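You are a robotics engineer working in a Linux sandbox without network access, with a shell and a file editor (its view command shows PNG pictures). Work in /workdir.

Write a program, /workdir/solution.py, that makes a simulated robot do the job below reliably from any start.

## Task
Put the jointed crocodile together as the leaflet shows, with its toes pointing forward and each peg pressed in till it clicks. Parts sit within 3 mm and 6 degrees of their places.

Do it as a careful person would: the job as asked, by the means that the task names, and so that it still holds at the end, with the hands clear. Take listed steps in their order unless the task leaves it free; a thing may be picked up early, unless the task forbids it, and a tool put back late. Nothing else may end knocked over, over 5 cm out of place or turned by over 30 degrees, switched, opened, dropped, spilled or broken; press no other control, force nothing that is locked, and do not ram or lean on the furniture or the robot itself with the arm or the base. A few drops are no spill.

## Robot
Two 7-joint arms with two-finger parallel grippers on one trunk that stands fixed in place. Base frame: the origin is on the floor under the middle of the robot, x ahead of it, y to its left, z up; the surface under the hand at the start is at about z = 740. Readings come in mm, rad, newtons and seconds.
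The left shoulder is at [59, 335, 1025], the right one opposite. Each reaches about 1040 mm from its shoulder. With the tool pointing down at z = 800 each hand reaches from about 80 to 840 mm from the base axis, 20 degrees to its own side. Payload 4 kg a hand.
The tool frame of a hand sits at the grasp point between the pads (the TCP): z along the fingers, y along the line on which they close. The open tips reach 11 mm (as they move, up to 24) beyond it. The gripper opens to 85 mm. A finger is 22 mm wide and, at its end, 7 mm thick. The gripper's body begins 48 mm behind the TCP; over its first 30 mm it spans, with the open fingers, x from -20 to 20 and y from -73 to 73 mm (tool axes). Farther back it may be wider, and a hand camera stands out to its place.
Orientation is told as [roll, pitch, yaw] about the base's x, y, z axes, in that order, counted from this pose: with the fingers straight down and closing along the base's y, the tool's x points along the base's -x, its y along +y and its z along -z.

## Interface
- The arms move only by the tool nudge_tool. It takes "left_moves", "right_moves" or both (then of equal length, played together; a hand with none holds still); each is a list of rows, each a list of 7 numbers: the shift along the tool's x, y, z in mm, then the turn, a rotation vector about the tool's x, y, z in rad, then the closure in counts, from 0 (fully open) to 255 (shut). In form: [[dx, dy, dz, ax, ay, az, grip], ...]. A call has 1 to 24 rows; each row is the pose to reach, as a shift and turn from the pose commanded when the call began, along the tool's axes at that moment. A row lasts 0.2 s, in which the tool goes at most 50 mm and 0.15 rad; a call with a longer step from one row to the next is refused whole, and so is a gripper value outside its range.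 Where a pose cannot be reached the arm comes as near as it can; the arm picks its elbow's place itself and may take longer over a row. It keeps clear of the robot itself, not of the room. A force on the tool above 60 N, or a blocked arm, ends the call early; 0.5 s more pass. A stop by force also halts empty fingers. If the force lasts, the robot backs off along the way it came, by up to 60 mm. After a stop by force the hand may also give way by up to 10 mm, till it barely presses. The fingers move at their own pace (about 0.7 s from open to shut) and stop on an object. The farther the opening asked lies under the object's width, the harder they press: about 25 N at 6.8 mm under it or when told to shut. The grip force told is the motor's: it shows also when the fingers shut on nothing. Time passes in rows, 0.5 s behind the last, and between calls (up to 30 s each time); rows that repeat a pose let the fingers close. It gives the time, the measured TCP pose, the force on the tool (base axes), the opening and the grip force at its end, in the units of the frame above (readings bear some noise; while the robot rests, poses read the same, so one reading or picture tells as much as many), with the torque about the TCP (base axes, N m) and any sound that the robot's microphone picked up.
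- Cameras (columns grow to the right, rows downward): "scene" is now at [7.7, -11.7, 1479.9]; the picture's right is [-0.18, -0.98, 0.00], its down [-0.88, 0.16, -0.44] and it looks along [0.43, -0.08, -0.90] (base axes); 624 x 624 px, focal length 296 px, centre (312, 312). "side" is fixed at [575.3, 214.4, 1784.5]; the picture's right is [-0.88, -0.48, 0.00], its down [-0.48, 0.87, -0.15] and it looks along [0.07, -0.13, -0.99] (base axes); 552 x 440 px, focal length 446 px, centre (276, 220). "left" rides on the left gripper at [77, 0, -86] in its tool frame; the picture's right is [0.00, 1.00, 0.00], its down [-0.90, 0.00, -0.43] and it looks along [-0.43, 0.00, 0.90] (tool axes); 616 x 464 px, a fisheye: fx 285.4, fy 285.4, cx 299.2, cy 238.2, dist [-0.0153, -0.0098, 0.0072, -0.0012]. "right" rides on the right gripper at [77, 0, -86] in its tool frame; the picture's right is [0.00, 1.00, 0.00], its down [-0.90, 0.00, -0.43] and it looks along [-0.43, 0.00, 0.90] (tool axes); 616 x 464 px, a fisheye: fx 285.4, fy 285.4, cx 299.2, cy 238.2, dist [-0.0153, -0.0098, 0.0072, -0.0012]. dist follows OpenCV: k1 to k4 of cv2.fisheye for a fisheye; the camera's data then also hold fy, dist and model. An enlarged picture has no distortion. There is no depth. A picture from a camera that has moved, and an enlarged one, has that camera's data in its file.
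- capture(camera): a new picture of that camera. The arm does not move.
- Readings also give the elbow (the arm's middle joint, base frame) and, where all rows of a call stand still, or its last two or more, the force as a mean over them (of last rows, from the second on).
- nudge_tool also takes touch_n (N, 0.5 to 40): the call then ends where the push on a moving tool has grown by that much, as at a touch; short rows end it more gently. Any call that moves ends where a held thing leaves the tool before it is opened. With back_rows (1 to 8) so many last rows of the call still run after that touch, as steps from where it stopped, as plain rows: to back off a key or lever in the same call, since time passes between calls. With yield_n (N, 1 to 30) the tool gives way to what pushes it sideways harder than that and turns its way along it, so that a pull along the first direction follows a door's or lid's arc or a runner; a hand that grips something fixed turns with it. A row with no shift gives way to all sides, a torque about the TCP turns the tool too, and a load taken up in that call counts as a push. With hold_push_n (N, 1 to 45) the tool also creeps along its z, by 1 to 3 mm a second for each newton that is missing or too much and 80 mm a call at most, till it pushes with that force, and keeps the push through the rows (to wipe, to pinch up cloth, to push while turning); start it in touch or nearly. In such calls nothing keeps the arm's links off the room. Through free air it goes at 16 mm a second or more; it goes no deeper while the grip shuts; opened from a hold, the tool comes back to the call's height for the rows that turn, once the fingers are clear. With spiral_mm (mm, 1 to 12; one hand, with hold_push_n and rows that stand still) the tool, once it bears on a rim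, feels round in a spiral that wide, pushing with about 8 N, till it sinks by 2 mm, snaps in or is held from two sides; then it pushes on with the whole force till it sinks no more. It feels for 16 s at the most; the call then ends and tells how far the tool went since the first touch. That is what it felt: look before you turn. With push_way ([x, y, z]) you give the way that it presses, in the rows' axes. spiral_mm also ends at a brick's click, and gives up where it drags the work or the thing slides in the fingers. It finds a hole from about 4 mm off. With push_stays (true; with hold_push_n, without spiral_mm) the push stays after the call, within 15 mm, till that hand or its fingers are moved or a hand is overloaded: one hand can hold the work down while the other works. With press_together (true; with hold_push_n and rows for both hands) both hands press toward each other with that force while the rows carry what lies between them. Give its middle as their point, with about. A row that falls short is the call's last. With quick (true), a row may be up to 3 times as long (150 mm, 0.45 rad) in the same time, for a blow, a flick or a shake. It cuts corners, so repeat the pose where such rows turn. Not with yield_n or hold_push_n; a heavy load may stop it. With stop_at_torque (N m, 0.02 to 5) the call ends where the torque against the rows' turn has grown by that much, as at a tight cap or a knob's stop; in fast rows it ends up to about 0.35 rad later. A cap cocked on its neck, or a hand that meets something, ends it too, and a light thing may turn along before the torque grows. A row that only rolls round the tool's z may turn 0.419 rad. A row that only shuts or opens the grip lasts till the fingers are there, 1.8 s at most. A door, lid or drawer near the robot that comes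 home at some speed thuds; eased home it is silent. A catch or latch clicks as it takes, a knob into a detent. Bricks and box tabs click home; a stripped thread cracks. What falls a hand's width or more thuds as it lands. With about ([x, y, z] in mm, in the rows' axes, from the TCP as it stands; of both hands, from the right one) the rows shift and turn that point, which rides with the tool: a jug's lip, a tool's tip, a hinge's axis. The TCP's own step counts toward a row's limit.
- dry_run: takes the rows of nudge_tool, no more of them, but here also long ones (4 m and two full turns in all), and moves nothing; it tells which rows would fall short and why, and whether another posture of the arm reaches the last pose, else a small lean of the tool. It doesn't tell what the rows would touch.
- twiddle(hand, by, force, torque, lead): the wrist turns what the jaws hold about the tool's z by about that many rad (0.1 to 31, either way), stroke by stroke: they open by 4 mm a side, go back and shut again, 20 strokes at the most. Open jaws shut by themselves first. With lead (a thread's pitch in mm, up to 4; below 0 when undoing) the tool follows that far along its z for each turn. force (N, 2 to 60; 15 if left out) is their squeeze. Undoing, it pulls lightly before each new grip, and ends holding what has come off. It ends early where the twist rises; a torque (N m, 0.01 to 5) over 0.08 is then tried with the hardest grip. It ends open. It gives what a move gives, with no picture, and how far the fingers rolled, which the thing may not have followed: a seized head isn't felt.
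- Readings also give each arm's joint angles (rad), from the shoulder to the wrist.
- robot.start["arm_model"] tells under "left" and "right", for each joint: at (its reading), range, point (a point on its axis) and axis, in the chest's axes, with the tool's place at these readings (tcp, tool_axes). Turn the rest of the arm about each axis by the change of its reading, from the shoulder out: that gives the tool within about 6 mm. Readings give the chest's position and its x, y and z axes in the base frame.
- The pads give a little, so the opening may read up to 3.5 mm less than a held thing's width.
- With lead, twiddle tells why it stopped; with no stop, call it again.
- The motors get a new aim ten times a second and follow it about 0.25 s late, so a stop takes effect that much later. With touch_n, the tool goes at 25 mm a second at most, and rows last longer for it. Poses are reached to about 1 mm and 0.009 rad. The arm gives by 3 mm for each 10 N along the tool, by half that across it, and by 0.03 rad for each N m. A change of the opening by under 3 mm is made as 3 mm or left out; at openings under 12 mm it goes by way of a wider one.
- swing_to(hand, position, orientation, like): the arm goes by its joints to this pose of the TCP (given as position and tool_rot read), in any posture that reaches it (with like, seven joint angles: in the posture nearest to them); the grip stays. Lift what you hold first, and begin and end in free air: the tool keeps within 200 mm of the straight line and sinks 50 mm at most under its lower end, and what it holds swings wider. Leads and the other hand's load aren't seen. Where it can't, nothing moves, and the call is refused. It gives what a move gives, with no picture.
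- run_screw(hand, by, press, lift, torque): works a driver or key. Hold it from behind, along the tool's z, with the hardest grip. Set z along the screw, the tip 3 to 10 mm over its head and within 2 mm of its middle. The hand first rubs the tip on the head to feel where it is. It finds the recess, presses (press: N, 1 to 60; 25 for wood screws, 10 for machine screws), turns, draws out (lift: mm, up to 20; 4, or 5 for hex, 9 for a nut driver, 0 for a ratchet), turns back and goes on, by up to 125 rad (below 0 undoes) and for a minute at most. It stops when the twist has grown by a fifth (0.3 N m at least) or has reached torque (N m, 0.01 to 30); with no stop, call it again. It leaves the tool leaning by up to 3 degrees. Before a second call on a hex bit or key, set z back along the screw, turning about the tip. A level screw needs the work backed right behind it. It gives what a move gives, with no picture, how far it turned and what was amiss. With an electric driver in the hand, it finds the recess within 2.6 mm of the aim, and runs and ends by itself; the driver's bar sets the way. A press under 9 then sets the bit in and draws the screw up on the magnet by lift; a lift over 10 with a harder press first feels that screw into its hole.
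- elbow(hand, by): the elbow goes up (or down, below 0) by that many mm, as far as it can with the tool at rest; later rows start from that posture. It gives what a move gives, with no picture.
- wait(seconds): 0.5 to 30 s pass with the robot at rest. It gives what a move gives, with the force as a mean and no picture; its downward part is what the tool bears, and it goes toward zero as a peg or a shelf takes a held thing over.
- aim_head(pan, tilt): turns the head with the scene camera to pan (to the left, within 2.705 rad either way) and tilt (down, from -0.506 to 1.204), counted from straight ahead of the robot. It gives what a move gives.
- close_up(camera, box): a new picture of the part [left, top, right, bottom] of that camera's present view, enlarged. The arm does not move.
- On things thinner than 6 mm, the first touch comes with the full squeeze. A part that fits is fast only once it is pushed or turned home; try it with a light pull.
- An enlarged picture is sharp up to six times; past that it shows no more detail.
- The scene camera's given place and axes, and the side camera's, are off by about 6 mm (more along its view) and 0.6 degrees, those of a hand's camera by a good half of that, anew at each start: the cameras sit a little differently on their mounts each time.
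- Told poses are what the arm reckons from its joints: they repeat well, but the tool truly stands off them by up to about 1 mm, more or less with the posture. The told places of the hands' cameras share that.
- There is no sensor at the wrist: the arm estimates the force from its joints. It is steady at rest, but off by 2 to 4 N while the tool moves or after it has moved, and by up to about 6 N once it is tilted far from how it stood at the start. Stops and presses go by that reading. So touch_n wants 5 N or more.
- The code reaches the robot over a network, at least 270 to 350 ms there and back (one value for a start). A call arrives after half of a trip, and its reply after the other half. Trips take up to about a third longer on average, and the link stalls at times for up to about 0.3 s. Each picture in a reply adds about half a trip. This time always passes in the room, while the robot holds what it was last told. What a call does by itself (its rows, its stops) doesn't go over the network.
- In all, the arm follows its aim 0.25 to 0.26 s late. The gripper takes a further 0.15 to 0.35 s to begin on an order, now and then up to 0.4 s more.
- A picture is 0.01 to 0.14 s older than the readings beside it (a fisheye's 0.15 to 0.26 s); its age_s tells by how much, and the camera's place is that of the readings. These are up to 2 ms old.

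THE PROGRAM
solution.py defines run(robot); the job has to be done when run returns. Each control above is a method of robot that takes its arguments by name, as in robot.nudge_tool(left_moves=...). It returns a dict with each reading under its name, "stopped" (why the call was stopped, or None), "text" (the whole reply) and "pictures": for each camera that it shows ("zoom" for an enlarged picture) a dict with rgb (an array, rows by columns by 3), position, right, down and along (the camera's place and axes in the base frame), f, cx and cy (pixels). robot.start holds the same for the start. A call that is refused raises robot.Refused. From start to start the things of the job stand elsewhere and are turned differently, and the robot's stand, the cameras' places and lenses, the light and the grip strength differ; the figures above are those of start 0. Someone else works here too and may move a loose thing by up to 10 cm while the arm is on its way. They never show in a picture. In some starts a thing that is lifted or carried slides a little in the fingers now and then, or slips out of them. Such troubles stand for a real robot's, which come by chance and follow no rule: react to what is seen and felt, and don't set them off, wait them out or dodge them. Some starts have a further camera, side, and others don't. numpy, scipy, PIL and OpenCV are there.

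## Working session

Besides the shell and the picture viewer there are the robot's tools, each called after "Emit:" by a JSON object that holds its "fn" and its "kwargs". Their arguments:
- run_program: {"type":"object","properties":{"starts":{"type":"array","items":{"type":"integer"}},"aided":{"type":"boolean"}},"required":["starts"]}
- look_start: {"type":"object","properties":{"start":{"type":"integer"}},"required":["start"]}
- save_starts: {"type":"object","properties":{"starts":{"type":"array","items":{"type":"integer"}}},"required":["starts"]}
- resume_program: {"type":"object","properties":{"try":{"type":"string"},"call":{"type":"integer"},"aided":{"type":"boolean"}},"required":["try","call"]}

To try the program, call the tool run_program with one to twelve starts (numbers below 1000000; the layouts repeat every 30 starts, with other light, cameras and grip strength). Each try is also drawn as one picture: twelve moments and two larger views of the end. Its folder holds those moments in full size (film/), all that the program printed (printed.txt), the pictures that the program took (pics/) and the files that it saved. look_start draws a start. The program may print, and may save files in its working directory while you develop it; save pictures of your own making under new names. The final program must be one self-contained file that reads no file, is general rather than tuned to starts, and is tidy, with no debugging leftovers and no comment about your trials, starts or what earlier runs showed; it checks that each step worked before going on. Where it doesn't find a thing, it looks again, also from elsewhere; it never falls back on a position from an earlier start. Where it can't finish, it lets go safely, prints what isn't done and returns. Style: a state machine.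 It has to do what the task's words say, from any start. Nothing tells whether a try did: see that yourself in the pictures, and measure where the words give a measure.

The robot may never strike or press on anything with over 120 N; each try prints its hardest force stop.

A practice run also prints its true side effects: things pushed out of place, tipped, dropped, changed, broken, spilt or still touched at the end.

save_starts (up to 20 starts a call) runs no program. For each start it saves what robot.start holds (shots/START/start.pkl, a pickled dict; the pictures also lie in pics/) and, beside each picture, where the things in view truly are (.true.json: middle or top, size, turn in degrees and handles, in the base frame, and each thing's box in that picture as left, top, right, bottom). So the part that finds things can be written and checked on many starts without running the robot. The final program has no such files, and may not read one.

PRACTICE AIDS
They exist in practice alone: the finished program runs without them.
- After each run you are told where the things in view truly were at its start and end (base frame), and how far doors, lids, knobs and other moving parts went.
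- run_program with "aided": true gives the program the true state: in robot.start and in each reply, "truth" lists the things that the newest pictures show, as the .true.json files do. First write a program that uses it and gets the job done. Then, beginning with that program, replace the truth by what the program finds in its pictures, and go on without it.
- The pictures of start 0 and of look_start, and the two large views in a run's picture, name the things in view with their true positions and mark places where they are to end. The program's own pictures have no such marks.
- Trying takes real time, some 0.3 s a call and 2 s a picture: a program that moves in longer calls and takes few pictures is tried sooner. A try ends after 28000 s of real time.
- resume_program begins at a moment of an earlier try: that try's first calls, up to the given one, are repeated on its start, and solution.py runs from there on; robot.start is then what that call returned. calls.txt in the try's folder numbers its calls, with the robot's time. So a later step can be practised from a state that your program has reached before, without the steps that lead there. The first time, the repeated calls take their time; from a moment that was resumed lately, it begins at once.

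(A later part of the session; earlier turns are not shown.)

```bash
cd /workdir; cat src/50_arm.py src/60_bench.py
```

```text
# ---------------------------------------------------------------------------
# The robot
# ---------------------------------------------------------------------------

DOWN = pose(turn=np.diag([-1.0, 1.0, -1.0]))
FULL_GAP = 85.2
WRIST_TO_TCP = 309.5
SHORTEST_STRETCH, LONGEST_STRETCH = 275, 708
LEAST_TURN = np.radians(0.5)
REST_JOINTS = {"left": [-0.43, -0.02, -0.16, 2.04, 0, 1.13, 0.03], "right": [-0.72, -0.02, -0.44, 2.04, 0, 1.13, 0.04]}


class Hitch(Exception):
    """A step that didn't work."""


class OutOfReach(Hitch):
    """A move that the arm couldn't finish."""


class Slip(Hitch):
    """A part that has left the hand."""

    def __init__(self, part):
        super().__init__(f"the {part.kind} has slipped out of the fingers")
        self.part = part


def hand(position, heading, lean=(0, 0, 0)):
    """The tool's pose: pointing down with this heading, then leaned by this rotation vector."""
    return pose(position, lean) @ flat(0, 0, 0, heading) @ DOWN


def leaned(frame, angle):
    """The tool turned about the line on which its fingers close; above zero, its camera comes on top."""
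    return frame @ pose(turn=(0, angle, 0))


def drawn_in(frame):
    """The tool some way nearer to the robot."""
    return pose(-min(130, length(frame[:2, 3]) / 5) * unit(frame[:3, 3] * LEVEL)) @ frame


def lean_of(frame):
    axis = np.cross(-UP, frame[:3, 2])
    return unit(axis) * np.arctan2(length(axis), -frame[2, 2])


def heading_of(frame):
    return yaw_of(pose(turn=-lean_of(frame)) @ frame @ DOWN)


def camera_of(picture):
    return pose(picture["position"], np.column_stack([picture[axis] for axis in ("right", "down", "along")]))


def hand_skin(frame, gap):
    """Points on the gripper and the wrist, with the tool at this pose."""
    return apply(frame, np.vstack([gripper(round(gap)).skin, WRIST.skin]))


class Rig:
    """The robot with its latest readings."""

    def __init__(self, robot):
        self.robot = robot
        self.readings = robot.start
        self.clicked = False

    def do(self, control, **arguments):
        try:
            reply = getattr(self.robot, control)(**arguments)
        except self.robot.Refused as refusal:
            raise Hitch(f"{control} was refused: {refusal}") from None
        if "left_position" in reply:
            self.readings = reply
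        self.clicked |= "heard: snap" in reply["text"]
        return reply

    def close_up(self, camera, lens, frame, point, radius):
        """An enlarged picture of a ball, from the camera with this lens and pose."""
        local = apply(inverse(frame), point)
        off_axis = np.arctan2(length(local[:2]), local[2])
        angles = off_axis + np.array([-1, 1]) * np.arctan2(radius, length(local))
        near, far = lens["f"] * (angles if lens.get("model") == "fisheye" else np.tan(np.minimum(angles, 1.3)))
        size = np.array(lens["rgb"].shape[1::-1])
        side = int(np.clip(far - near, size[0] / 7, 0.8 * size.min()))
        centre = np.array([lens["cx"], lens["cy"]]) + (near + far) / 2 * unit(local[:2])
        corner = np.clip(centre - side / 2, 0, size - side).astype(int)
        return self.do("close_up", camera=camera, box=[*corner.tolist(), *(corner + side).tolist()])["pictures"]["zoom"]


class SceneCamera:
    """The head's camera, aimed at the table."""

    def __init__(self, rig):
        self.rig = rig
        rig.do("aim_head", pan=0, tilt=0.95)
        self.lens = rig.do("capture", camera="scene")["pictures"]["scene"]
        self.frame = camera_of(self.lens)

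    def look(self, point, radius):
        return View(self.rig.close_up("scene", self.lens, self.frame, point, radius), self.frame)


class Arm:
    """One arm with its gripper and camera, and the thing that it holds."""

    def __init__(self, rig, side):
        self.rig = rig
        self.side = side
        self.sign = 1 if side == "left" else -1
        self.shoulder = np.array(rig.readings["chest position"]) + (59, 335 * self.sign, 0)
        self.rest = hand((320, 400 * self.sign, 1000), np.pi + 0.24 * self.sign)
        self.height_error = 0.0
        self.lens = rig.readings["pictures"][side]
        self.mount = inverse(self.frame) @ camera_of(self.lens)
        self.calibrated = False
        self.closure = 0
        self.load = self.grip = self.load_width = None

    def reading(self, name):
        return np.array(self.rig.readings[f"{self.side}_{name}"], float)

    @property
    def frame(self):
        turn = Rotation.from_euler("xyz", self.reading("tool_rot")).as_matrix()
        return pose(self.reading("position") - UP * self.height_error, turn) @ DOWN

    @property
    def gap(self):
        return float(self.reading("finger_gap"))

    def stretch(self, frame):
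        """From the shoulder to the wrist, with the tool at this pose."""
        return apply(frame, (0, 0, -WRIST_TO_TCP)) - self.shoulder

    def reaches(self, frame):
        stretch = self.stretch(frame)
        return SHORTEST_STRETCH < length(stretch) < LONGEST_STRETCH and frame[:3, 2] @ unit(stretch * LEVEL) > -0.35

    def bearing(self, point):
        x, y, _ = point - self.shoulder
        return np.arctan2(y, x)

    def span(self, points):
        return length((points - self.shoulder) * LEVEL)

    def roll(self, frame):
        """About how far the wrist is rolled from the middle of its range, up to whole turns."""
        return wrap(heading_of(frame) - self.bearing(frame[:3, 3]) - np.pi)

    def route(self, targets, pace):
        """Row by row through these poses, each turn the way that the wrist's range allows."""
        joints = self.reading("joint angles")
        start, roll, frames = self.frame, -self.sign * (joints[4] + joints[6]), []
        roll += wrap(self.roll(start) - roll)
        for end in targets:
            shift, lean = end[:3, 3] - start[:3, 3], lean_of(end) - lean_of(start)
            swing = wrap(heading_of(end) - heading_of(start))
            roll += swing - wrap(self.bearing(end[:3, 3]) - self.bearing(start[:3, 3]))
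            if abs(roll) > 3.5 and (abs(swing) > 0.3 or length(shift * LEVEL) > 50):
                swing, roll = swing + wrap(roll) - roll, wrap(roll)
            count = int(max(length(shift) / pace, np.hypot(swing, length(lean)) / 0.13)) + 1
            frames += [hand(start[:3, 3] + share * shift, heading_of(start) + share * swing,
                            lean_of(start) + share * lean) for share in np.arange(1, count + 1) / count]
            start = end
        return frames

    def play(self, frames, **options):
        """Runs these poses as the rows of one call, and checks that the load is still held. Tells whether it touched."""
        steps = inverse(self.frame) @ np.array(frames)
        rows = [[*step[:3, 3].tolist(), *turn_of(step).tolist(), self.closure] for step in steps]
        reply = self.rig.do("nudge_tool", **{f"{self.side}_moves": rows}, **options)
        stopped = reply["stopped"] or ""
        if self.load:
            self.load.frame = self.frame @ self.grip
            if "left the tool" in stopped or self.gap < self.load_width - 3:
                part, self.load = self.load, None
                raise Slip(part)
        if "out of reach" in reply["text"]:
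            raise OutOfReach(f"the {self.side} arm fell short")
        touched = "as much as was asked" in stopped
        if stopped and not touched and "left the tool" not in stopped:
            raise Hitch(f"the {self.side} arm was {stopped}")
        return touched

    def whole_steps(self, target):
        """The pose nearest to the target that the motors' steps of 1 mm and half a degree give."""
        now = self.frame
        turn = np.round(turn_of(target @ inverse(now)) / LEAST_TURN) * LEAST_TURN
        return pose(now[:3, 3] + np.round(target[:3, 3] - now[:3, 3]), pose(turn=turn)[:3, :3] @ now[:3, :3])

    def move(self, *targets, pace=15):
        frames = self.route([self.whole_steps(target) for target in targets], pace)
        for first in range(0, len(frames), 24):
            self.play(frames[first:first + 24])

    def settle(self, target):
        """Moves to a pose and takes up what is left of the way."""
        for _ in range(3):
            if np.allclose(self.whole_steps(target), self.frame, atol=1e-4):
                break
            self.move(target)

    def aim(self, target, point):
        """Like settle, but gives up a little heading where that brings this point of the load nearer its place."""
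        local = apply(self.grip, point)
        goal = apply(target, local)
        choices = []
        for steps in range(-3, 4):
            frame = self.whole_steps(flat(*goal, steps * LEAST_TURN) @ pose(-goal) @ target)
            choices.append((length((apply(frame, local) - goal) * LEVEL) + 0.04 * abs(steps), frame))
        self.settle(min(choices, key=lambda choice: choice[0])[1])

    def lift(self, height):
        self.move(raised(self.frame, height))

    def shift(self, step):
        """Shifts the motors' aim, which is ahead of the tool while it presses on something."""
        self.play([pose(step * share) @ self.frame for share in (0.3, 0.6, 1, 1)])

    def feel(self, way, force=6):
        """Moves slowly by this shift, or till it touches something. Tells how much of the way is left."""
        start, way = self.frame, np.round(way)
        count = min(int(length(way) / 1.5) + 1, 24)
        touched = self.play([pose(way * (row + 1) / count) @ start for row in range(count)], touch_n=force)
        left = (start[:3, 3] + way - self.frame[:3, 3]) @ unit(way)
        if left > 1.5 and not touched:
            self.shift(-np.round(left * unit(way)))
        return left

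    def lower(self, height, beyond=0):
        """Feels its way down to this height of the TCP, and this far beyond. Tells whether it got to the height."""
        return any(self.feel(UP * (height - beyond - self.frame[2, 3]), force) < beyond + 3 for force in (6, 9))

    def push(self, most):
        """Presses down, harder and harder up to this force or till just after a click, and keeps
        the yielding arm from straying sideways. Backs off and tells how low the TCP came."""
        start, idle = self.frame, self.reading("contact_force")
        lead, step = np.zeros(3), -3 * UP
        for _ in range(14):
            last = self.rig.clicked
            self.shift(step)
            lead += step
            force = self.reading("contact_force") - idle
            if last or force[2] > most:
                break
            stray = (self.frame - start)[:3, 3] - 0.4 * force
            down = -5 if force[2] < 30 else -3
            step = np.round(((lead - stray) * (lead[2] + down) / lead[2] - lead) * LEVEL) + down * UP
        lowest = self.frame[2, 3]
        self.shift(10 * UP - lead)
        return lowest

    def set_gap(self, gap):
        self.closure = int(np.clip(round((FULL_GAP - gap) * 3), 0, 255))
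        self.play([self.frame])

    def squeeze(self, width):
        """Shuts the fingers on something of this width, and checks that it is there."""
        self.set_gap(width - 14)
        if not max(width - 9, 2) < self.gap < width + 5:
            raise Hitch(f"the {self.side} hand shut to {self.gap:.0f} mm, not to {width:.0f}")
        self.load_width = self.gap

    def hold(self, thing):
        """Notes how a thing sits in the hand."""
        self.load, self.grip = thing, inverse(self.frame) @ thing.frame

    def placing(self, frame):
        """The tool's pose that puts the load at this pose."""
        return frame @ inverse(self.grip)

    def release(self, room):
        self.load = None
        self.set_gap(max(self.gap + room, 14))

    def look(self, point, radius):
        camera = self.frame @ self.mount
        picture = self.rig.close_up(self.side, self.lens, camera, point, radius)
        return View(picture, camera, [Thing("gripper", self.frame, gripper(round(self.gap)))])

    @property
    def parked(self):
        return length(self.frame[:3, 3] - self.rest[:3, 3]) < 20

    def untangle(self):
        """Swings the raised arm to its place and posture of rest, unless it has them."""
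        joints = REST_JOINTS[self.side]
        if not self.parked or np.abs(wrap(self.reading("joint angles") - joints)).max() > 0.6:
            angles = Rotation.from_matrix((self.rest @ DOWN)[:3, :3]).as_euler("xyz")
            with suppress(Hitch):
                self.rig.do("swing_to", hand=self.side, position=self.rest[:3, 3].tolist(),
                            orientation=angles.tolist(), like=joints)


# ---------------------------------------------------------------------------
# The table and what lies on it
# ---------------------------------------------------------------------------

PIECES = ["head", "chest", "hip", "upper tail", "tail tip"]
LEGS = {"right leg": 1, "left leg": -1}
KIT = Counter(PIECES + 2 * list(LEGS) + 4 * ["peg"])
TILES = [np.array([x, y, TABLE_TOP]) for x in (620, 370, 870) for y in (-120, 120, -360, 360)]
CELL = 4
GRID = np.array([[(x, y, TABLE_TOP) for y in range(-700, 700, CELL)] for x in range(100, 1200, CELL)])


def disc(diameter):
    return cv2.getStructuringElement(cv2.MORPH_ELLIPSE, (diameter // CELL | 1,) * 2)


def regions(cells):
    count, labels = cv2.connectedComponents(cells)
    return [labels == label for label in range(1, count)]


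def prism(name, cells, bottom, top):
    """A thing that covers the convex hull of these cells of GRID."""
    hull = cv2.approxPolyDP(cv2.convexHull(GRID[cells][:, :2].astype(np.float32)), 2, True)[:, 0]
    return Thing(name, np.eye(4), Shape("other", [posts(bottom, *[(x, y, top) for x, y in hull])]))


def distance_to(things, points):
    """How far these points are from the things, as seen from above."""
    def cells(spots):
        return (spots - GRID[0, 0])[..., :2] / CELL

    taken = np.zeros(GRID.shape[:2], np.uint8)
    fill(taken, [cells(apply(thing.frame, solid))[:, ::-1] for thing in things for solid in thing.shape.solids])
    index = np.clip(cells(points).round().astype(int), 0, np.array(taken.shape) - 1)
    return CELL * np.minimum(cv2.distanceTransform(1 - taken, cv2.DIST_L2, 5), 1000)[index[..., 0], index[..., 1]]


def hinge(piece):
    """The point on the table under a piece's rear hole."""
    return apply(piece.frame, (PITCH[piece.kind], 0, 0))


def hole_offset(front, piece):
    return length((piece.frame[:3, 3] - hinge(front)) * LEVEL)


def socket(piece, leg_kind):
    """The pose of a leg of this kind in the piece."""
    return piece.frame @ pose((SOCKET_X[piece.kind], LEGS[leg_kind] * SOCKET_Y, 0))


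def seated(leg, piece):
    place = socket(piece, leg.kind)
    return length(leg.middle - leg.at(place).middle) < 2.5 and near(leg.frame, place, 2.5, 4)


def pinned(piece):
    """The pose of a peg that is home in the piece's front hole."""
    return raised(piece.frame, LUG_TOP) @ inverse(PEG_AXIS)


class Crocodile:
    """The parts that have been put together: pieces and pegs from the head on, and legs by their sockets."""

    def __init__(self):
        self.pieces, self.pegs, self.legs = [], [], {}
        self.pegs_home = 0

    @property
    def parts(self):
        return self.pieces + self.pegs + list(self.legs.values())

    @property
    def awaits_peg(self):
        return len(self.pieces) > len(self.pegs) + 1

    def empty_sockets(self):
        return [place for place in product(self.pieces[1:3], LEGS) if place not in self.legs]

    def next_kinds(self):
        """The kinds of part that the leaflet's next step takes."""
        if self.awaits_peg:
            return ["peg"]
        return PIECES[len(self.pieces):][:1] or [kind for _, kind in self.empty_sockets()]

    def detach(self, part):
        """Counts a part as loose again. Tells whether it can be loose: it can't if a peg holds it."""
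        if self.pegs and part in self.pieces[:len(self.pegs) + 1] + self.pegs[:self.pegs_home]:
            return False
        if part in self.pieces:
            del self.pieces[self.pieces.index(part):]
        self.pegs = [peg for peg in self.pegs if peg is not part]
        self.legs = {place: leg for place, leg in self.legs.items() if leg is not part}
        return True

    def update(self):
        """Lets the pegs and legs follow their pieces."""
        for peg, piece in zip(self.pegs, self.pieces[1:]):
            peg.frame = pinned(piece)
        for place, leg in self.legs.items():
            leg.frame = socket(*place)

    def axis(self):
        """The head's pose if it were turned about its hole into the line of all pieces."""
        hole = self.pieces[0].frame[:3, 3]
        offsets = np.array([hole - self.pieces[0].middle] + [piece.middle - hole for piece in self.pieces[1:]])
        x, y, _ = length(offsets) @ offsets
        return flat(*hole[:2], TABLE_TOP, np.arctan2(y, x))

    def handles(self):
        """The rear pegs, the tail and the snout: where fingertips take each, its width there, and how far it may stray."""
        pegs = [(apply(piece.frame, (0, 0, LUG_TOP + 3)), 2 * PEG_RADIUS, 0.9) for piece in self.pieces[2:]]
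        return [*pegs, (apply(self.pieces[-1].frame, (55, 0, 3)), 21, 1.1), (apply(self.pieces[0].frame, (-80, 0, 3)), 25, 0.4)]

    def bend(self):
        """The largest angle between two pieces, in degrees."""
        return max(np.degrees(angle_between(one.frame, two.frame)) for one, two in product(self.pieces, repeat=2))

    def sway(self):
        """How far the pieces stray from the line of the head."""
        return max(abs(apply(inverse(self.pieces[0].frame), piece.middle)[1]) for piece in self.pieces)


class Bench:
    """The table top, the parts whose places on it are known, and all other things as low or tall blocks."""

    def __init__(self):
        self.parts = []
        self.crocodile = Crocodile()
        self.last_lost = TILES[0]
        self.overview = self.top = None
        self.low, self.tall = [], []

    def loose(self):
        return [part for part in self.parts if part not in self.crocodile.parts]

    def loose_on(self, area):
        return [part for part in self.loose() if area.distance(part.skin).min() < 0]

    def missing(self):
        return KIT - Counter(part.kind for part in self.parts)

    def forget(self, part):
        if self.crocodile.detach(part):
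            self.parts.remove(part)
            self.last_lost = part.middle

    def around(self, point, reach):
        """The parts that may be within reach of a point."""
        return [part for part in self.parts if length(part.middle - point) < part.shape.radius + reach]

    def beside(self, thing, room=25):
        return [part for part in self.around(thing.middle, thing.shape.radius + room) if part is not thing]

    def inland(self, points):
        """How far these points are from the table's edge; below zero beyond it."""
        return -self.top.distance(points)

    def tiles(self):
        return [spot for spot in TILES if self.inland(spot) > -150]

    def chart(self):
        """Finds the table top in the overview, and on it whatever isn't a known part."""
        pixels = self.overview.project(GRID).astype(np.float32)
        bare, known = (cv2.remap(image.astype(np.float32), pixels, None, cv2.INTER_LINEAR) > 0.5
                       for image in (surfaces(self.overview)["table"], self.overview.mask(self.parts)))
        bare = cv2.morphologyEx(np.uint8(bare), cv2.MORPH_CLOSE, disc(12)) | cv2.dilate(np.uint8(known), disc(20))
        stretches = regions(cv2.morphologyEx(bare, cv2.MORPH_OPEN, disc(100)))
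        if not stretches:
            raise Hitch("the table isn't seen")
        self.top = prism("table", max(stretches, key=np.count_nonzero), 0, 2 * TABLE_TOP)
        covered = np.uint8((self.inland(GRID) > 12) & (bare == 0))
        broad = covered & cv2.dilate(cv2.erode(covered, disc(84)), disc(124))
        self.tall = [prism("tall", cells, TABLE_TOP, TABLE_TOP + 300) for cells in regions(broad)]
        self.low = [prism("low", cells, TABLE_TOP, TABLE_TOP + 25)
                    for cells in regions(cv2.morphologyEx(covered - broad, cv2.MORPH_OPEN, disc(20)))]

    def suspects(self, view, centre):
        """The spots in a view where a missing part may be, each with the missing kinds of its wood."""
        found = []
        for wood in sorted({SHAPES[kind].wood for kind in self.missing()}):
            kinds = [kind for kind in self.missing() if SHAPES[kind].wood == wood]
            spots = blobs(view, kinds, [part for part in self.parts if part.shape.wood == wood])
            found += [(spot, kinds) for spot in spots if length(spot - centre) < 170 and self.inland(spot) > -25]
        return sorted(found, key=lambda suspect: length(suspect[0] - centre))

    def collect(self, view, centre):
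        """Adds the missing parts that this view shows lying upright."""
        found = []
        for spot, kinds in self.suspects(view, centre):
            alike = [kind for kind in SHAPES if SHAPES[kind].wood == SHAPES[kinds[0]].wood]
            found.append(recognize(view, alike, self.parts, spot))
        for score, part in sorted(found, key=score_of, reverse=True):
            if score > 0.58 and part.kind in self.missing() and clearance(part.middle[None], self.parts, 3) > 2:
                self.parts.append(part)

    def in_place(self, part):
        """Whether the overview shows a part's wood where the part should be."""
        here, nearby = (seek(self.overview, part, reach, [0])[0] for reach in (3, 15))
        return here > max(0.27, 0.8 * nearby)

    def follow(self, view):
        """Seeks the crocodile's head in a view. If it has moved, so has what is pinned to it."""
        head, *others = self.crocodile.pieces
        before = head.frame
        if not (self.measure(view, head, reach=120) and near(head.frame, before, 4, 4)):
            for piece in others[:len(self.crocodile.pegs)]:
                piece.frame = head.frame @ inverse(before) @ piece.frame
            self.forget(head)

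    def measure(self, view, part, reach=30, least=0.5):
        """Fits a part to a view, seeking it within reach if need be. Tells whether it is there."""
        support, found = refine([view], settled(part), self.beside(part), ON_TABLE)
        if support < 0.7:
            _, guess = seek(view, settled(part), reach)
            support, found = max((support, found), refine([view], guess, self.beside(part), ON_TABLE), key=score_of)
        if support > least:
            part.frame = found.frame
        return support > least
```

```bash
cd /workdir; cat src/70_plan.py
```

```text
# ---------------------------------------------------------------------------
# Choosing grasps, places and ways
# ---------------------------------------------------------------------------

CRUISE = 46
FINGER_ROOM = 10
SHOVE = 50
LEANS = np.radians([0, 15, 30, 40, 50, 62, -18, -35])
SPOTS = GRID[40:180:4, 60:290:4].reshape(-1, 3)

# The grasp with which a part is put in its place: x, y and height of the point between
# the fingertips, the tool's heading in degrees, and the part's width there.
PLACING_GRASPS = {
    "head": (-15, 0, 5, 0, 46),
    "chest": (28, 0, 5, 0, 56),
    "hip": (22, 0, 5, 0, 56),
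    "upper tail": (26, 0, 5, 0, 43),
    "tail tip": (34, 0, 4, 0, 28),
    "right leg": (-1.5, 35.5, 2, 69.4, 39),
    "left leg": (-1.5, -35.5, 2, -69.4, 39),
    "peg": (-14, 0, 2, 180, 6),
}

# The room that building takes, about the head's pose: for each piece in turn, and then for the legs.
STRETCHES = [whole(posts(-50, *[(x, y, 99) for x, y in corners])) for corners in (
    [(-102, 22), (-40, 50), (25, 50)], [(0, 50), (92, 50)], [(56, 50), (148, 50)], [(112, 48), (198, 46)],
    [(162, 47), (215, 46), (285, 16)], [(-12, 88), (120, 88)])]
ZONES = [Shape("other", STRETCHES[:step + 1]) for step in range(len(STRETCHES))]
SITE = ZONES[-1]


class Grasp:
    """A way to hold a part: the tool's pose in the part's axes, the width between the pads, and a cost.
    With no width, it is a way to push the part along the tool's x with shut fingers."""

    def __init__(self, part, tips, width, effort=0):
        self.part, self.width, self.effort = part, width, effort
        self.local = inverse(part.frame) @ tips @ pose((0, 0, -tip_reach(width)))
        self.opening = min(width + FINGER_ROOM, FULL_GAP) if width else 0

    @property
    def tool(self):
        return self.part.frame @ self.local

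    def resembles(self, other):
        return self.part.kind == other.part.kind and near(self.local, other.local, 20, 20)


def placing_grasps(part):
    *spot, heading, width = PLACING_GRASPS[part.kind]
    return [Grasp(part, part.frame @ hand(spot, np.radians(heading)), width)] if part.upright else []


def righting(part, grip):
    """The least tilt that leaning the tool can give a part with this pose in the hand, and the tool's pose for it."""
    return min(((part.at(leaned(DOWN, lean) @ grip).tilt, leaned(DOWN, lean)) for lean in LEANS), key=score_of)


def pinch(points):
    """For a part's points in the fingertips' axes: its least and greatest y between the pads, how far
    the two places of contact lie opposite each other, and a slant that would turn it or squeeze it out."""
    outside = np.maximum(np.abs(points[:, 0]) - 11, points[:, 2])
    held, close = points[outside < 0], points[outside < 4, 1]
    if len(held) < 20:
        return 0, 0, 0, np.inf
    low, high = held[:, 1].min(), held[:, 1].max()
    one, two = held[held[:, 1] < low + 0.7, ::2], held[held[:, 1] > high - 0.7, ::2]
    overlap = np.minimum(one.max(0), two.max(0)) - np.maximum(one.min(0), two.min(0))
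    slant = max(length(overlap.clip(max=0)) / (high - low + 1), (low - close.min()) / 4, (close.max() - high) / 4)
    return low, high, max(overlap.min(), 0), slant


def other_grasps(part):
    """All firm grasps with the fingers closing level. Those that let the part be set upright cost least."""
    skin, grasps = part.skin, []
    ways = product(np.arange(48) * np.pi / 24, LEANS, np.linspace(-0.6, 0.6, 7), (2,) if part.upright else (2, 10))
    for heading, lean, along, height in ways:
        height += max(skin[:, 2].min(), TABLE_TOP) + 11 * abs(np.sin(lean))
        tips = hand((*part.middle[:2], height), heading) @ pose((along * part.shape.radius + 8 * np.sin(lean), 0, 0))
        tips = leaned(tips, lean)
        low, high, overlap, slant = pinch(apply(inverse(tips), skin))
        if slant < 0.22 and 5 < high - low < 79:
            tilt, _ = righting(part, inverse(tips) @ part.frame)
            effort = 3 * abs(lean) + 25 * slant + 8 / (2 + overlap) + 2 * abs(along) + (high - low) / 60 + 12 * tilt
            grasps.append(Grasp(part, tips @ pose((0, (low + high) / 2, 0)), high - low, effort))
    return grasps + placing_grasps(part)


def shoves(bench, part):
    """Ways to push a part. Those that bring it onto open table cost least."""
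    skin, others, found = part.skin, bench.beside(part, 2 * SHOVE) + bench.low, []
    for angle, side in product(np.arange(16) * np.pi / 8, (0, 0.5, -0.5)):
        lane = flat(*part.middle[:2], max(skin[:, 2].min(), TABLE_TOP), angle) @ pose((0, side * part.shape.radius, 0))
        points = apply(inverse(lane), skin)
        points = points[np.abs(points[:, 1]) < 8]
        if len(points):
            way = lane[:3, 0] * (SHOVE - 5)
            rooms = [clearance(skin + way * share, others, 25) for share in (0.3, 0.6, 1)]
            effort = 14 + 12 * part.tilt + abs(side) - rooms[-1] / 5 + 3 * shortfall(min(rooms), 0)
            effort += shortfall(bench.inland(part.middle + way), 100) + shortfall(distance_to(bench.tall, part.middle + way), 100)
            found.append(Grasp(part, lane @ hand((points[:, 0].min() - 16, 0, 3), np.pi), 0, effort))
    return found


def crowding(bench, tool, gap):
    """A cost for how near the hand at this pose comes to things."""
    skin = hand_skin(tool, gap)
    beside, headroom = clearance(skin, bench.parts + bench.low, 4), clearance(skin, bench.tall, 30)
    grounded = skin[:, 2].min() < TABLE_TOP
    return 0.75 * (4 - beside) + 20 * (beside < -0.5) + (30 - headroom) / 5 + 100 * (headroom < 5 or grounded)


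def best_grasp(bench, arm, grasps, tried=()):
    """The cost of the arm's cheapest grasp, and that grasp. Like ones that were tried cost more."""
    best = (100, None)
    for grasp in sorted(grasps, key=lambda grasp: grasp.effort):
        tool = grasp.tool
        cost = grasp.effort + max(length(arm.stretch(tool)) - 500, 0) / 150
        if cost < best[0] and arm.reaches(tool) and arm.reaches(raised(tool, CRUISE)):
            cost += 3 * sum(map(grasp.resembles, tried)) + crowding(bench, tool, grasp.opening)
            best = min(best, (cost, grasp), key=score_of)
    return best


def best_site(bench, arms):
    """The head's pose: in reach of both hands, clear of edges and obstacles, with few parts in the way."""
    spots = GRID[50:150:4, 115:235:4].reshape(-1, 3)
    border = block(np.arange(-102, 290, 14), np.arange(-88, 89, 11), [5])
    border = border[np.abs(SITE.distance(border) + 4) < 7]
    hands = np.array([(-50, 0, 5), (30, 55, 5), (30, -55, 5), (82, 55, 5), (82, -55, 5), (215, 0, 5)])
    choices = []
    for yaw in (np.arange(24) + 0.5) * np.pi / 12:
        turn = flat(0, 0, 0, yaw)
        edge, work = (spots[:, None] + apply(turn, points) for points in (border, hands))
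        room = np.minimum(bench.inland(edge) - 25, distance_to(bench.low + bench.tall, edge)).min(1)
        span = np.max([arm.span(work) for arm in arms], (0, 2))
        cost = shortfall(room, 25) / 10 + 20 * shortfall(room, 5) + shortfall(-span, -670) / 8 + shortfall(-span, -697)
        cost += shortfall(bench.inland(work), 130).mean(1) / 15 + shortfall(distance_to(bench.tall, work), 135).max(1) / 8
        for part in bench.parts:
            if part.kind != "head":
                zone = ZONES[PIECES.index(part.kind) - 1] if part.kind in PIECES else SITE if part.kind in LEGS else ZONES[2]
                middle = apply(inverse(turn), part.middle - spots)
                cost += np.clip((0.8 * part.shape.radius - zone.distance(middle)) / 12, 0, 1)
        choices.append((cost.min(), flat(*spots[cost.argmin()], yaw)))
    return min(choices, key=score_of)[1]


def spot_costs(bench, arm, part, reserved):
    """For each of SPOTS, a cost for setting the part down there with this arm."""
    radius, span = part.shape.radius, arm.span(SPOTS)
    room = distance_to([other for other in bench.parts + bench.low if other is not part], SPOTS)
    return (length((SPOTS - part.middle) * LEVEL) / 150 + shortfall(room, radius + 32) / 6 + shortfall(room, radius)
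            + shortfall(distance_to(reserved, SPOTS), radius + 12) / 3 + shortfall(distance_to(bench.tall, SPOTS), 140) / 8
            + shortfall(bench.inland(SPOTS), radius + 65) / 3 + shortfall(-span, -665) / 4 + shortfall(span, 380) / 20)


def free_spot(bench, arm, reserved):
    """The tool's pose that sets the load down clear of what is reserved, as upright as can be, and easy to take again."""
    part, costs = arm.load, spot_costs(bench, arm, arm.load, reserved)
    _, stance = righting(part, arm.grip)
    best = (np.inf, None)
    for index, spin in product(np.argsort(costs)[:150:3], (0, 1, -1, 2, -2, 3)):
        cost = costs[index] + abs(spin) / 3
        if cost < best[0]:
            tool = flat(0, 0, 0, heading_of(arm.frame) + spin) @ stance
            load = part.at(tool @ arm.grip)
            lowest = min(load.skin[:, 2].min(), hand_skin(tool, arm.gap)[:, 2].min() - 1)
            tool = pose(SPOTS[index] - (*load.middle[:2], lowest)) @ tool
            load = part.at(tool @ arm.grip)
            cost += crowding(bench, tool, arm.gap + FINGER_ROOM) + 50 * (not arm.reaches(tool))
            cost += 8 * (6 - clearance(load.skin, bench.parts + bench.low, 6))
            if again := placing_grasps(load):
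                cost += min(best_grasp(bench, arm, again)[0], 12)
            best = min(best, (cost, tool), key=score_of)
    return best[1]


def detour(bench, arm, target):
    """Poses up to the target by which the load passes over bare table as far as it can."""
    spots = GRID[30:190:14, 40:310:14].reshape(-1, 3)
    spots = spots[(bench.inland(spots) > 50) & (np.abs(arm.span(spots) - 490) < 190)]
    spots = np.vstack([arm.frame[:3, 3], target[:3, 3], spots]) * LEVEL
    legs = spots[None] - spots[:, None]
    points = spots[:, None, None] + legs[:, :, None] * np.linspace(0.02, 0.98, 20)[:, None]
    room = np.minimum(distance_to(bench.parts + bench.low, points), bench.inland(points + TABLE_TOP * UP) - 50)
    risk = np.clip((0.8 * arm.load.shape.radius + 25 - room) / 25, 0, 2) + shortfall(distance_to(bench.tall, points), 140) / 20
    _, before = dijkstra(length(legs) * (1 + 3 * risk.mean(2)) + 25, indices=1, return_predecessors=True)
    path = [0]
    while path[-1] != 1:
        path.append(before[path[-1]])
    way = np.cumsum(length(np.diff(spots[path], axis=0)))
    straight = arm.route([target], 5)
    frames = [straight[int(share * (len(straight) - 1))] for share in way[:-1] / max(way[-1], 1)]
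    return [pose(spot - frame[:3, 3] * LEVEL) @ frame for spot, frame in zip(spots[path[1:]], frames)] + [target]


def meeting_point(bench):
    """Where the hands pass a peg: before the robot's middle, over as bare a stretch of table as there is."""
    spots = GRID[85:120:3, 150:201:3].reshape(-1, 3)
    cost = (shortfall(distance_to(bench.parts + bench.low, spots), 70) + shortfall(bench.inland(spots), 180)
            + shortfall(distance_to(bench.tall, spots), 160) * 2 + np.abs(spots[:, 1]) / 10)
    return spots[cost.argmin()] + 55 * UP


def viewpoint(bench, arms, point, height, headings):
    """The cost, the arm and the tool's pose for a look at a point, from above or else aslant."""
    choices = []
    for arm, lean in product(arms, (0, 0.35, 0.7)):
        outward = np.cross(unit((point - arm.shoulder) * LEVEL), UP) * lean
        for heading in headings or arm.bearing(point) + np.pi + np.array([0, 1.5, -1.5, 3]):
            tool = hand((*point[:2], TABLE_TOP), heading, outward) @ pose((0, 0, -height / np.cos(lean)))
            cost = abs(arm.roll(tool)) / 3 + 8 * lean + arm.span(point) / 300 + arm.parked + 100 * (not arm.reaches(tool))
            choices.append((cost + crowding(bench, tool, FULL_GAP), arm, tool))
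    return min(choices, key=score_of)
```

```bash
cd /workdir; cat src/80_crew.py
```

```text
# ---------------------------------------------------------------------------
# What the two arms do on the bench
# ---------------------------------------------------------------------------

PEG_TIP = (-PEG_SHAFT, 0, PEG_RADIUS)
KNOB = (0, 0, 11)


class Crew:
    """The two arms and the bench. Each method either does its step or raises a Hitch."""

    def __init__(self, rig, bench):
        self.rig = rig
        self.bench = bench
        self.arms = [Arm(rig, side) for side in ("left", "right")]

    def other(self, arm):
        return next(other for other in self.arms if other is not arm)

    # Getting about

    def rise(self, arm):
        """Goes straight up till hand and load pass over the parts."""
        skins = [hand_skin(arm.frame, arm.gap)] + ([arm.load.skin] if arm.load else [])
        height = TABLE_TOP + CRUISE - np.vstack(skins)[:, 2].min()
        if height > 4:
            arm.lift(height)

    def go(self, arm, *ways):
        """Takes the first of these ways that keeps best clear of tall things and of the arm's own shoulder."""
        def merit(way):
            frames = arm.route(way, 40)
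            headroom = clearance(np.vstack([hand_skin(frame, arm.gap)[::3] for frame in frames]), self.bench.tall, 25)
            return headroom // 3 - sum(shortfall(length(arm.stretch(frame)), SHORTEST_STRETCH - 20) for frame in frames) / 20

        arm.move(*max(ways, key=merit), pace=28 if arm.load else 45)

    def travel(self, arm, target):
        """Takes a hand over the parts to a pose."""
        if not (self.other(arm).parked or self.other(arm).load):
            self.park(self.other(arm))
        self.rise(arm)
        first, last = drawn_in(arm.frame), drawn_in(target)
        ways = [detour(self.bench, arm, target)] if arm.load else []
        self.go(arm, *ways, [target], [last, target], [first, target], [first, last, target])

    def park(self, *arms):
        """Takes hands up and aside, out of the scene camera's view of the table."""
        for arm in arms:
            if not arm.parked:
                with suppress(OutOfReach):
                    self.rise(arm)
                    high = at_height(arm.frame, max(arm.frame[2, 3], 870))
                    self.go(arm, [drawn_in(high), arm.rest], [hand(high[:3, 3], heading_of(high)), arm.rest])
                if arm.frame[2, 3] < 860:
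                    arm.lift(880 - arm.frame[2, 3])
                arm.untangle()

    def hover(self, point, height, arms=None, headings=None):
        """Brings a hand's camera over a point. Gives that arm, or None if none gets there."""
        cost, arm, tool = viewpoint(self.bench, arms or self.arms, point, height, headings)
        if cost > 50:
            return None
        self.travel(arm, tool)
        if arm.gap < 80:
            arm.set_gap(FULL_GAP)
        return arm

    # Looking

    def sees(self, arm, part, least=0.5):
        """Measures a part with a hand's camera. Tells whether it is there, and forgets it if it isn't."""
        seen = any(self.bench.measure(arm.look(part.middle, part.shape.radius + margin), part, least=least)
                   for margin in (15, 50))
        if not seen:
            self.bench.forget(part)
        return seen

    def locate(self, arm, *parts):
        for part in parts:
            if not self.sees(arm, part):
                raise Hitch(f"the {part.kind} isn't where it was")

    def identify(self, spot, kinds):
        """Looks at a spot from three sides, and adds the part of these kinds that lies there, if any."""
        arm = self.hover(spot, 100)
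        if not arm:
            return
        heading, radius = heading_of(arm.frame), SHAPES[kinds[0]].radius + 35
        views = [arm.look(spot, radius)]
        for turn in (1.5, -1.5, 3):
            if len(views) < 3 and self.hover(spot, 100, [arm], [heading + turn]):
                views.append(arm.look(spot, radius))
        if len(views) > 1:
            score, part = study(views, kinds, self.bench.around(spot, radius + 25), spot)
            if score > 0.53:
                self.bench.parts.append(part)

    def check_load(self, arm, view):
        """Measures anew how the load sits in the hand."""
        slack = PEG_IN_HAND if arm.load.kind == "peg" else IN_HAND
        support, found = refine([view], arm.load, self.bench.beside(arm.load, 60), slack)
        if support < 0.5:
            raise Hitch(f"the {arm.load.kind} has slid in the fingers")
        arm.load.frame = found.frame
        arm.hold(arm.load)

    def compare(self, arm, piece):
        """Measures the load and the piece that it goes to, in one picture."""
        radius = (length(piece.middle - arm.load.middle) + piece.shape.radius + arm.load.shape.radius) / 2
        view = arm.look((piece.middle + arm.load.middle) / 2, radius)
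        self.check_load(arm, view)
        view.blockers.append(arm.load)
        if not self.bench.measure(view, piece):
            self.locate(arm, piece)

    # Calibrating

    def touch_table(self, arm):
        """Learns the table's height as this arm reckons it."""
        spot = meeting_point(self.bench)
        contact = TABLE_TOP + tip_reach(0)
        self.travel(arm, hand((*spot[:2], contact + CRUISE), arm.bearing(spot) + np.pi))
        arm.set_gap(0)
        arm.lower(contact + 5, beyond=20)
        error = arm.frame[2, 3] - contact
        self.rise(arm)
        if abs(error) > 8:
            raise Hitch(f"the {arm.side} hand didn't feel the table where it should be")
        arm.height_error += error

    def calibrate(self, arm):
        """Finds how the hand's camera truly sits, from five views of one part."""
        stands = [(-1.6, (20, 0), 80), (-0.8, (50, 50), 150), (0, (30, -30), 65), (0.8, (50, 0), 150), (1.6, (20, 20), 75)]
        choices = []
        for part in self.bench.parts:
            tools = [hand((*part.middle[:2], TABLE_TOP + height), arm.bearing(part.middle) + np.pi + turn)
                     @ pose((-x, -y, 0)) for turn, (x, y), height in stands]
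            cost = sum(100 * (not arm.reaches(tool)) + crowding(self.bench, tool, FULL_GAP) for tool in tools)
            choices.append((cost + arm.span(part.middle) / 200 + 200 / part.shape.radius, part, tools))
        _, part, tools = min(choices, key=score_of)
        sightings, guess = [], part
        arm.set_gap(FULL_GAP)
        for tool in tools:
            self.travel(arm, tool)
            view = arm.look(guess.middle, part.shape.radius + (15 if sightings else 35))
            _, sought = seek(view, guess, 35)
            support, found = refine([view], sought, [], LOOSE_FIT, (6, 3, 1.5, 0.8))
            if support > 0.6:
                sightings.append((view, found))
                guess = sought
        fix, discord = hand_eye(sightings, guess) if len(sightings) > 3 else (None, np.inf)
        if discord > 0.7:
            self.bench.forget(part)
            raise Hitch(f"the {arm.side} camera's views of the {part.kind} don't agree")
        arm.mount = arm.mount @ fix
        arm.calibrated = True

    # Handling

    def approach(self, arm, grasp):
        """Brings the fingers down beside a part, after a last look at it."""
        part = grasp.part
        self.travel(arm, raised(grasp.tool, CRUISE))
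        arm.set_gap(grasp.opening)
        self.locate(arm, part)
        if length((grasp.tool - arm.frame)[:2, 3]) > 12:
            raise Hitch(f"the {part.kind} has moved")
        arm.settle(raised(grasp.tool, 27))
        if not arm.lower(grasp.tool[2, 3]):
            self.bench.forget(part)
            raise Hitch(f"the fingers met something on their way down to the {part.kind}")

    def pick(self, arm, grasp):
        """Takes a part up, and notes how it sits in the hand."""
        part = grasp.part
        self.approach(arm, grasp)
        self.bench.forget(part)
        arm.squeeze(grasp.width)
        self.bench.measure(arm.look(part.middle, part.shape.radius + 15), part, reach=8)
        arm.hold(part)
        self.rise(arm)

    def shove(self, arm, grasp):
        """Pushes a part ahead of the shut fingers, and leaves it to be looked for again."""
        self.approach(arm, grasp)
        self.bench.forget(grasp.part)
        arm.feel(grasp.tool[:3, 0] * SHOVE)
        arm.move(arm.frame @ pose((-5, 0, 0)))

    def let_go(self, arm, room=FINGER_ROOM):
        self.bench.parts.append(arm.load)
        arm.release(room)
        self.rise(arm)

    def set_down(self, arm, tool):
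        """Puts the load on the table, with the tool at this pose. Tells whether it is then seen there."""
        part = arm.load
        self.travel(arm, raised(tool, CRUISE))
        arm.settle(raised(tool, 27))
        arm.lower(tool[2, 3] + 2, beyond=8)
        self.let_go(arm)
        return self.sees(arm, part, 0.6)

    def clear(self, reserved):
        """Sets down what the hands still hold, and parks them."""
        for arm in sorted(self.arms, key=lambda arm: arm.load is not None):
            if part := arm.load:
                self.rise(arm)
                self.set_down(arm, free_spot(self.bench, arm, reserved))
                if part in self.bench.parts:
                    self.bench.forget(part)
            elif not arm.parked:
                arm.release(FINGER_ROOM)
            self.park(arm)

    # Building

    def join(self, arm, front, yaw):
        """Slides the load's upper lug over the lower lug of the piece in front."""
        piece = arm.load

        def behind(distance):
            return arm.placing(flat(*hinge(front), yaw) @ pose((distance, 0, 0)))

        self.travel(arm, raised(behind(16), CRUISE))
        self.compare(arm, front)
        arm.settle(raised(behind(16), 27))
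        if not arm.lower(behind(16)[2, 3] + 2, beyond=8):
            raise Hitch(f"something is under the {piece.kind}")
        piece.frame = at_height(piece.frame, TABLE_TOP)
        arm.hold(piece)
        arm.lift(1)
        self.compare(arm, front)
        arm.settle(at_height(behind(15), arm.frame[2, 3]))
        for _ in range(3):
            arm.feel((behind(0) - arm.frame)[:3, 3] * LEVEL)
            self.compare(arm, front)
            if hole_offset(front, piece) < 0.8:
                break
        arm.lift(-1)
        self.let_go(arm)
        self.locate(arm, front, piece)
        if hole_offset(front, piece) > 1.6:
            raise Hitch(f"the {piece.kind}'s hole isn't over the one below")

    def hand_over(self, giver):
        """Passes a peg that is held by its shaft to the other hand, which takes its head from above."""
        taker, peg = self.other(giver), giver.load
        slant = hand((0, 0, 0), giver.sign * np.pi / 2, (-giver.sign * np.pi / 4, 0, 0))
        offer = pose(meeting_point(self.bench) - (slant @ giver.grip @ PEG_AXIS)[:3, 3]) @ slant
        self.travel(giver, hand(offer[:3, 3] + 15 * UP, heading_of(offer)))
        giver.move(offer)
        self.check_load(giver, giver.look(peg.middle, 35))
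        axis = peg.frame @ PEG_AXIS
        inward = -axis[:3, 2]
        ahead = unit(np.array([1, 0, 0]) - inward * inward[0])
        hold = pose(apply(axis, (0, 0, 2 + tip_reach(13))), np.column_stack([ahead, np.cross(inward, ahead), inward]))
        taker.set_gap(27)
        self.travel(taker, hold @ pose((0, 0, -100)))
        taker.settle(hold @ pose((0, 0, -30)))
        try:
            if taker.feel((hold - taker.frame)[:3, 3], 8) > 3:
                raise Hitch("the hands touched before the peg was reached")
            taker.squeeze(2 * PEG_RADIUS)
        except Hitch:
            self.withdraw(taker)
            raise
        taker.hold(peg)
        self.withdraw(giver)
        taker.move(hand(taker.frame[:3, 3] + 25 * UP, heading_of(taker.frame)))
        return taker

    def withdraw(self, arm):
        """Opens a hand and backs it away from the other one."""
        arm.release(14)
        arm.move(arm.frame @ pose((0, 0, -30)), raised(arm.frame @ pose((0, 0, -110)), -20))
        self.park(arm)

    def insert(self, arm, front, piece):
        """Stands the peg in the piece's front hole, with a new look and a new try where it meets the rim."""
        def over(height, heading):
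            tool = hand((0, 0, 0), heading)
            tool = pose(turn=np.cross((tool @ arm.grip)[:3, 0], UP)) @ tool
            return pose(piece.frame[:3, 3] + UP * (LUG_TOP + height) - apply(tool @ arm.grip, PEG_TIP)) @ tool

        heading = min(yaw_of(piece.frame) + np.array([-0.5, 0.5]) * np.pi,
                      key=lambda way: crowding(self.bench, over(25, way), 13) + abs(arm.roll(over(25, way))) / 3)
        for offset in (0, 1.5, -1.5):
            self.travel(arm, over(25, heading) @ pose((-30, 0, 0)))
            self.compare(arm, piece)
            self.locate(arm, front)
            if hole_offset(front, piece) > 2.5:
                self.bench.crocodile.detach(piece)
                raise Hitch(f"the {piece.kind}'s hole is no longer over the one below")
            arm.settle(over(4, heading))
            self.locate(arm, piece)
            arm.settle(over(4, heading) @ pose((offset, 0, 0)))
            if any(arm.feel(UP * (over(-17, heading) - arm.frame)[2, 3], force) < 9 for force in (10, 14)):
                return self.let_go(arm, 12)
        raise Hitch("the peg missed its hole")

    def press(self, arm, peg, piece):
        """Presses a peg that stands in the piece with shut fingers. Tells whether it is then home."""
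        home = TABLE_TOP + LUG_TOP + PEG_HEAD + tip_reach(0)
        arm.set_gap(0)
        arm.settle(hand((*piece.frame[:2, 3], home + 20), heading_of(arm.frame)))
        arm.feel(-UP * 28)
        if arm.frame[2, 3] < home - 5:
            self.bench.forget(peg)
            raise Hitch(f"no peg stands in the {piece.kind}")
        return arm.push(47) < home + 1.5 or self.rig.clicked

    def add_leg(self, arm, piece):
        """Lowers the leg's knob into its socket, with a new look and a new try where it meets the rim."""
        leg = arm.load

        def over(height, offset=0):
            return arm.placing(socket(piece, leg.kind) @ pose((offset, 0, height)))

        self.travel(arm, over(CRUISE))
        self.compare(arm, piece)
        for offset in (0, 0, 0.5, -0.5):
            arm.settle(over(22))
            self.compare(arm, piece)
            arm.aim(over(22, offset), KNOB)
            if arm.feel(-UP * 27) < 8:
                self.let_go(arm, 8)
                return self.locate(arm, piece, leg)
            arm.lift(TABLE_TOP + 22 - leg.frame[2, 3])
        raise Hitch(f"the {leg.kind} didn't go into its socket")

    def centre(self, arm, line, handle, width):
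        """Shuts the fingers across this line on a handle of the crocodile, which brings it onto the line."""
        x, y, z = apply(inverse(line), handle)
        heading = min((0, np.pi), key=lambda way: abs(wrap(yaw_of(line) + way - heading_of(arm.frame))))
        tool = line @ hand((x, y - np.clip(y, -20, 20), z + tip_reach(width)), heading)
        self.travel(arm, at_height(tool, TABLE_TOP + CRUISE + tip_reach(width)))
        arm.set_gap(width + 2 * min(abs(y), 20) + 14)
        choices = [arm.whole_steps(tool @ pose((slide, 0, 0))) for slide in (0, 1, -1, 2, -2, 3, -3)]
        tool = min(choices, key=lambda choice: round(abs((inverse(tool) @ choice)[1, 3]) / 0.2))
        arm.settle(at_height(tool, arm.frame[2, 3]))
        if not arm.lower(tool[2, 3]):
            raise Hitch("the fingers met something on their way down to the crocodile")
        arm.squeeze(width)
        arm.release(12)
```

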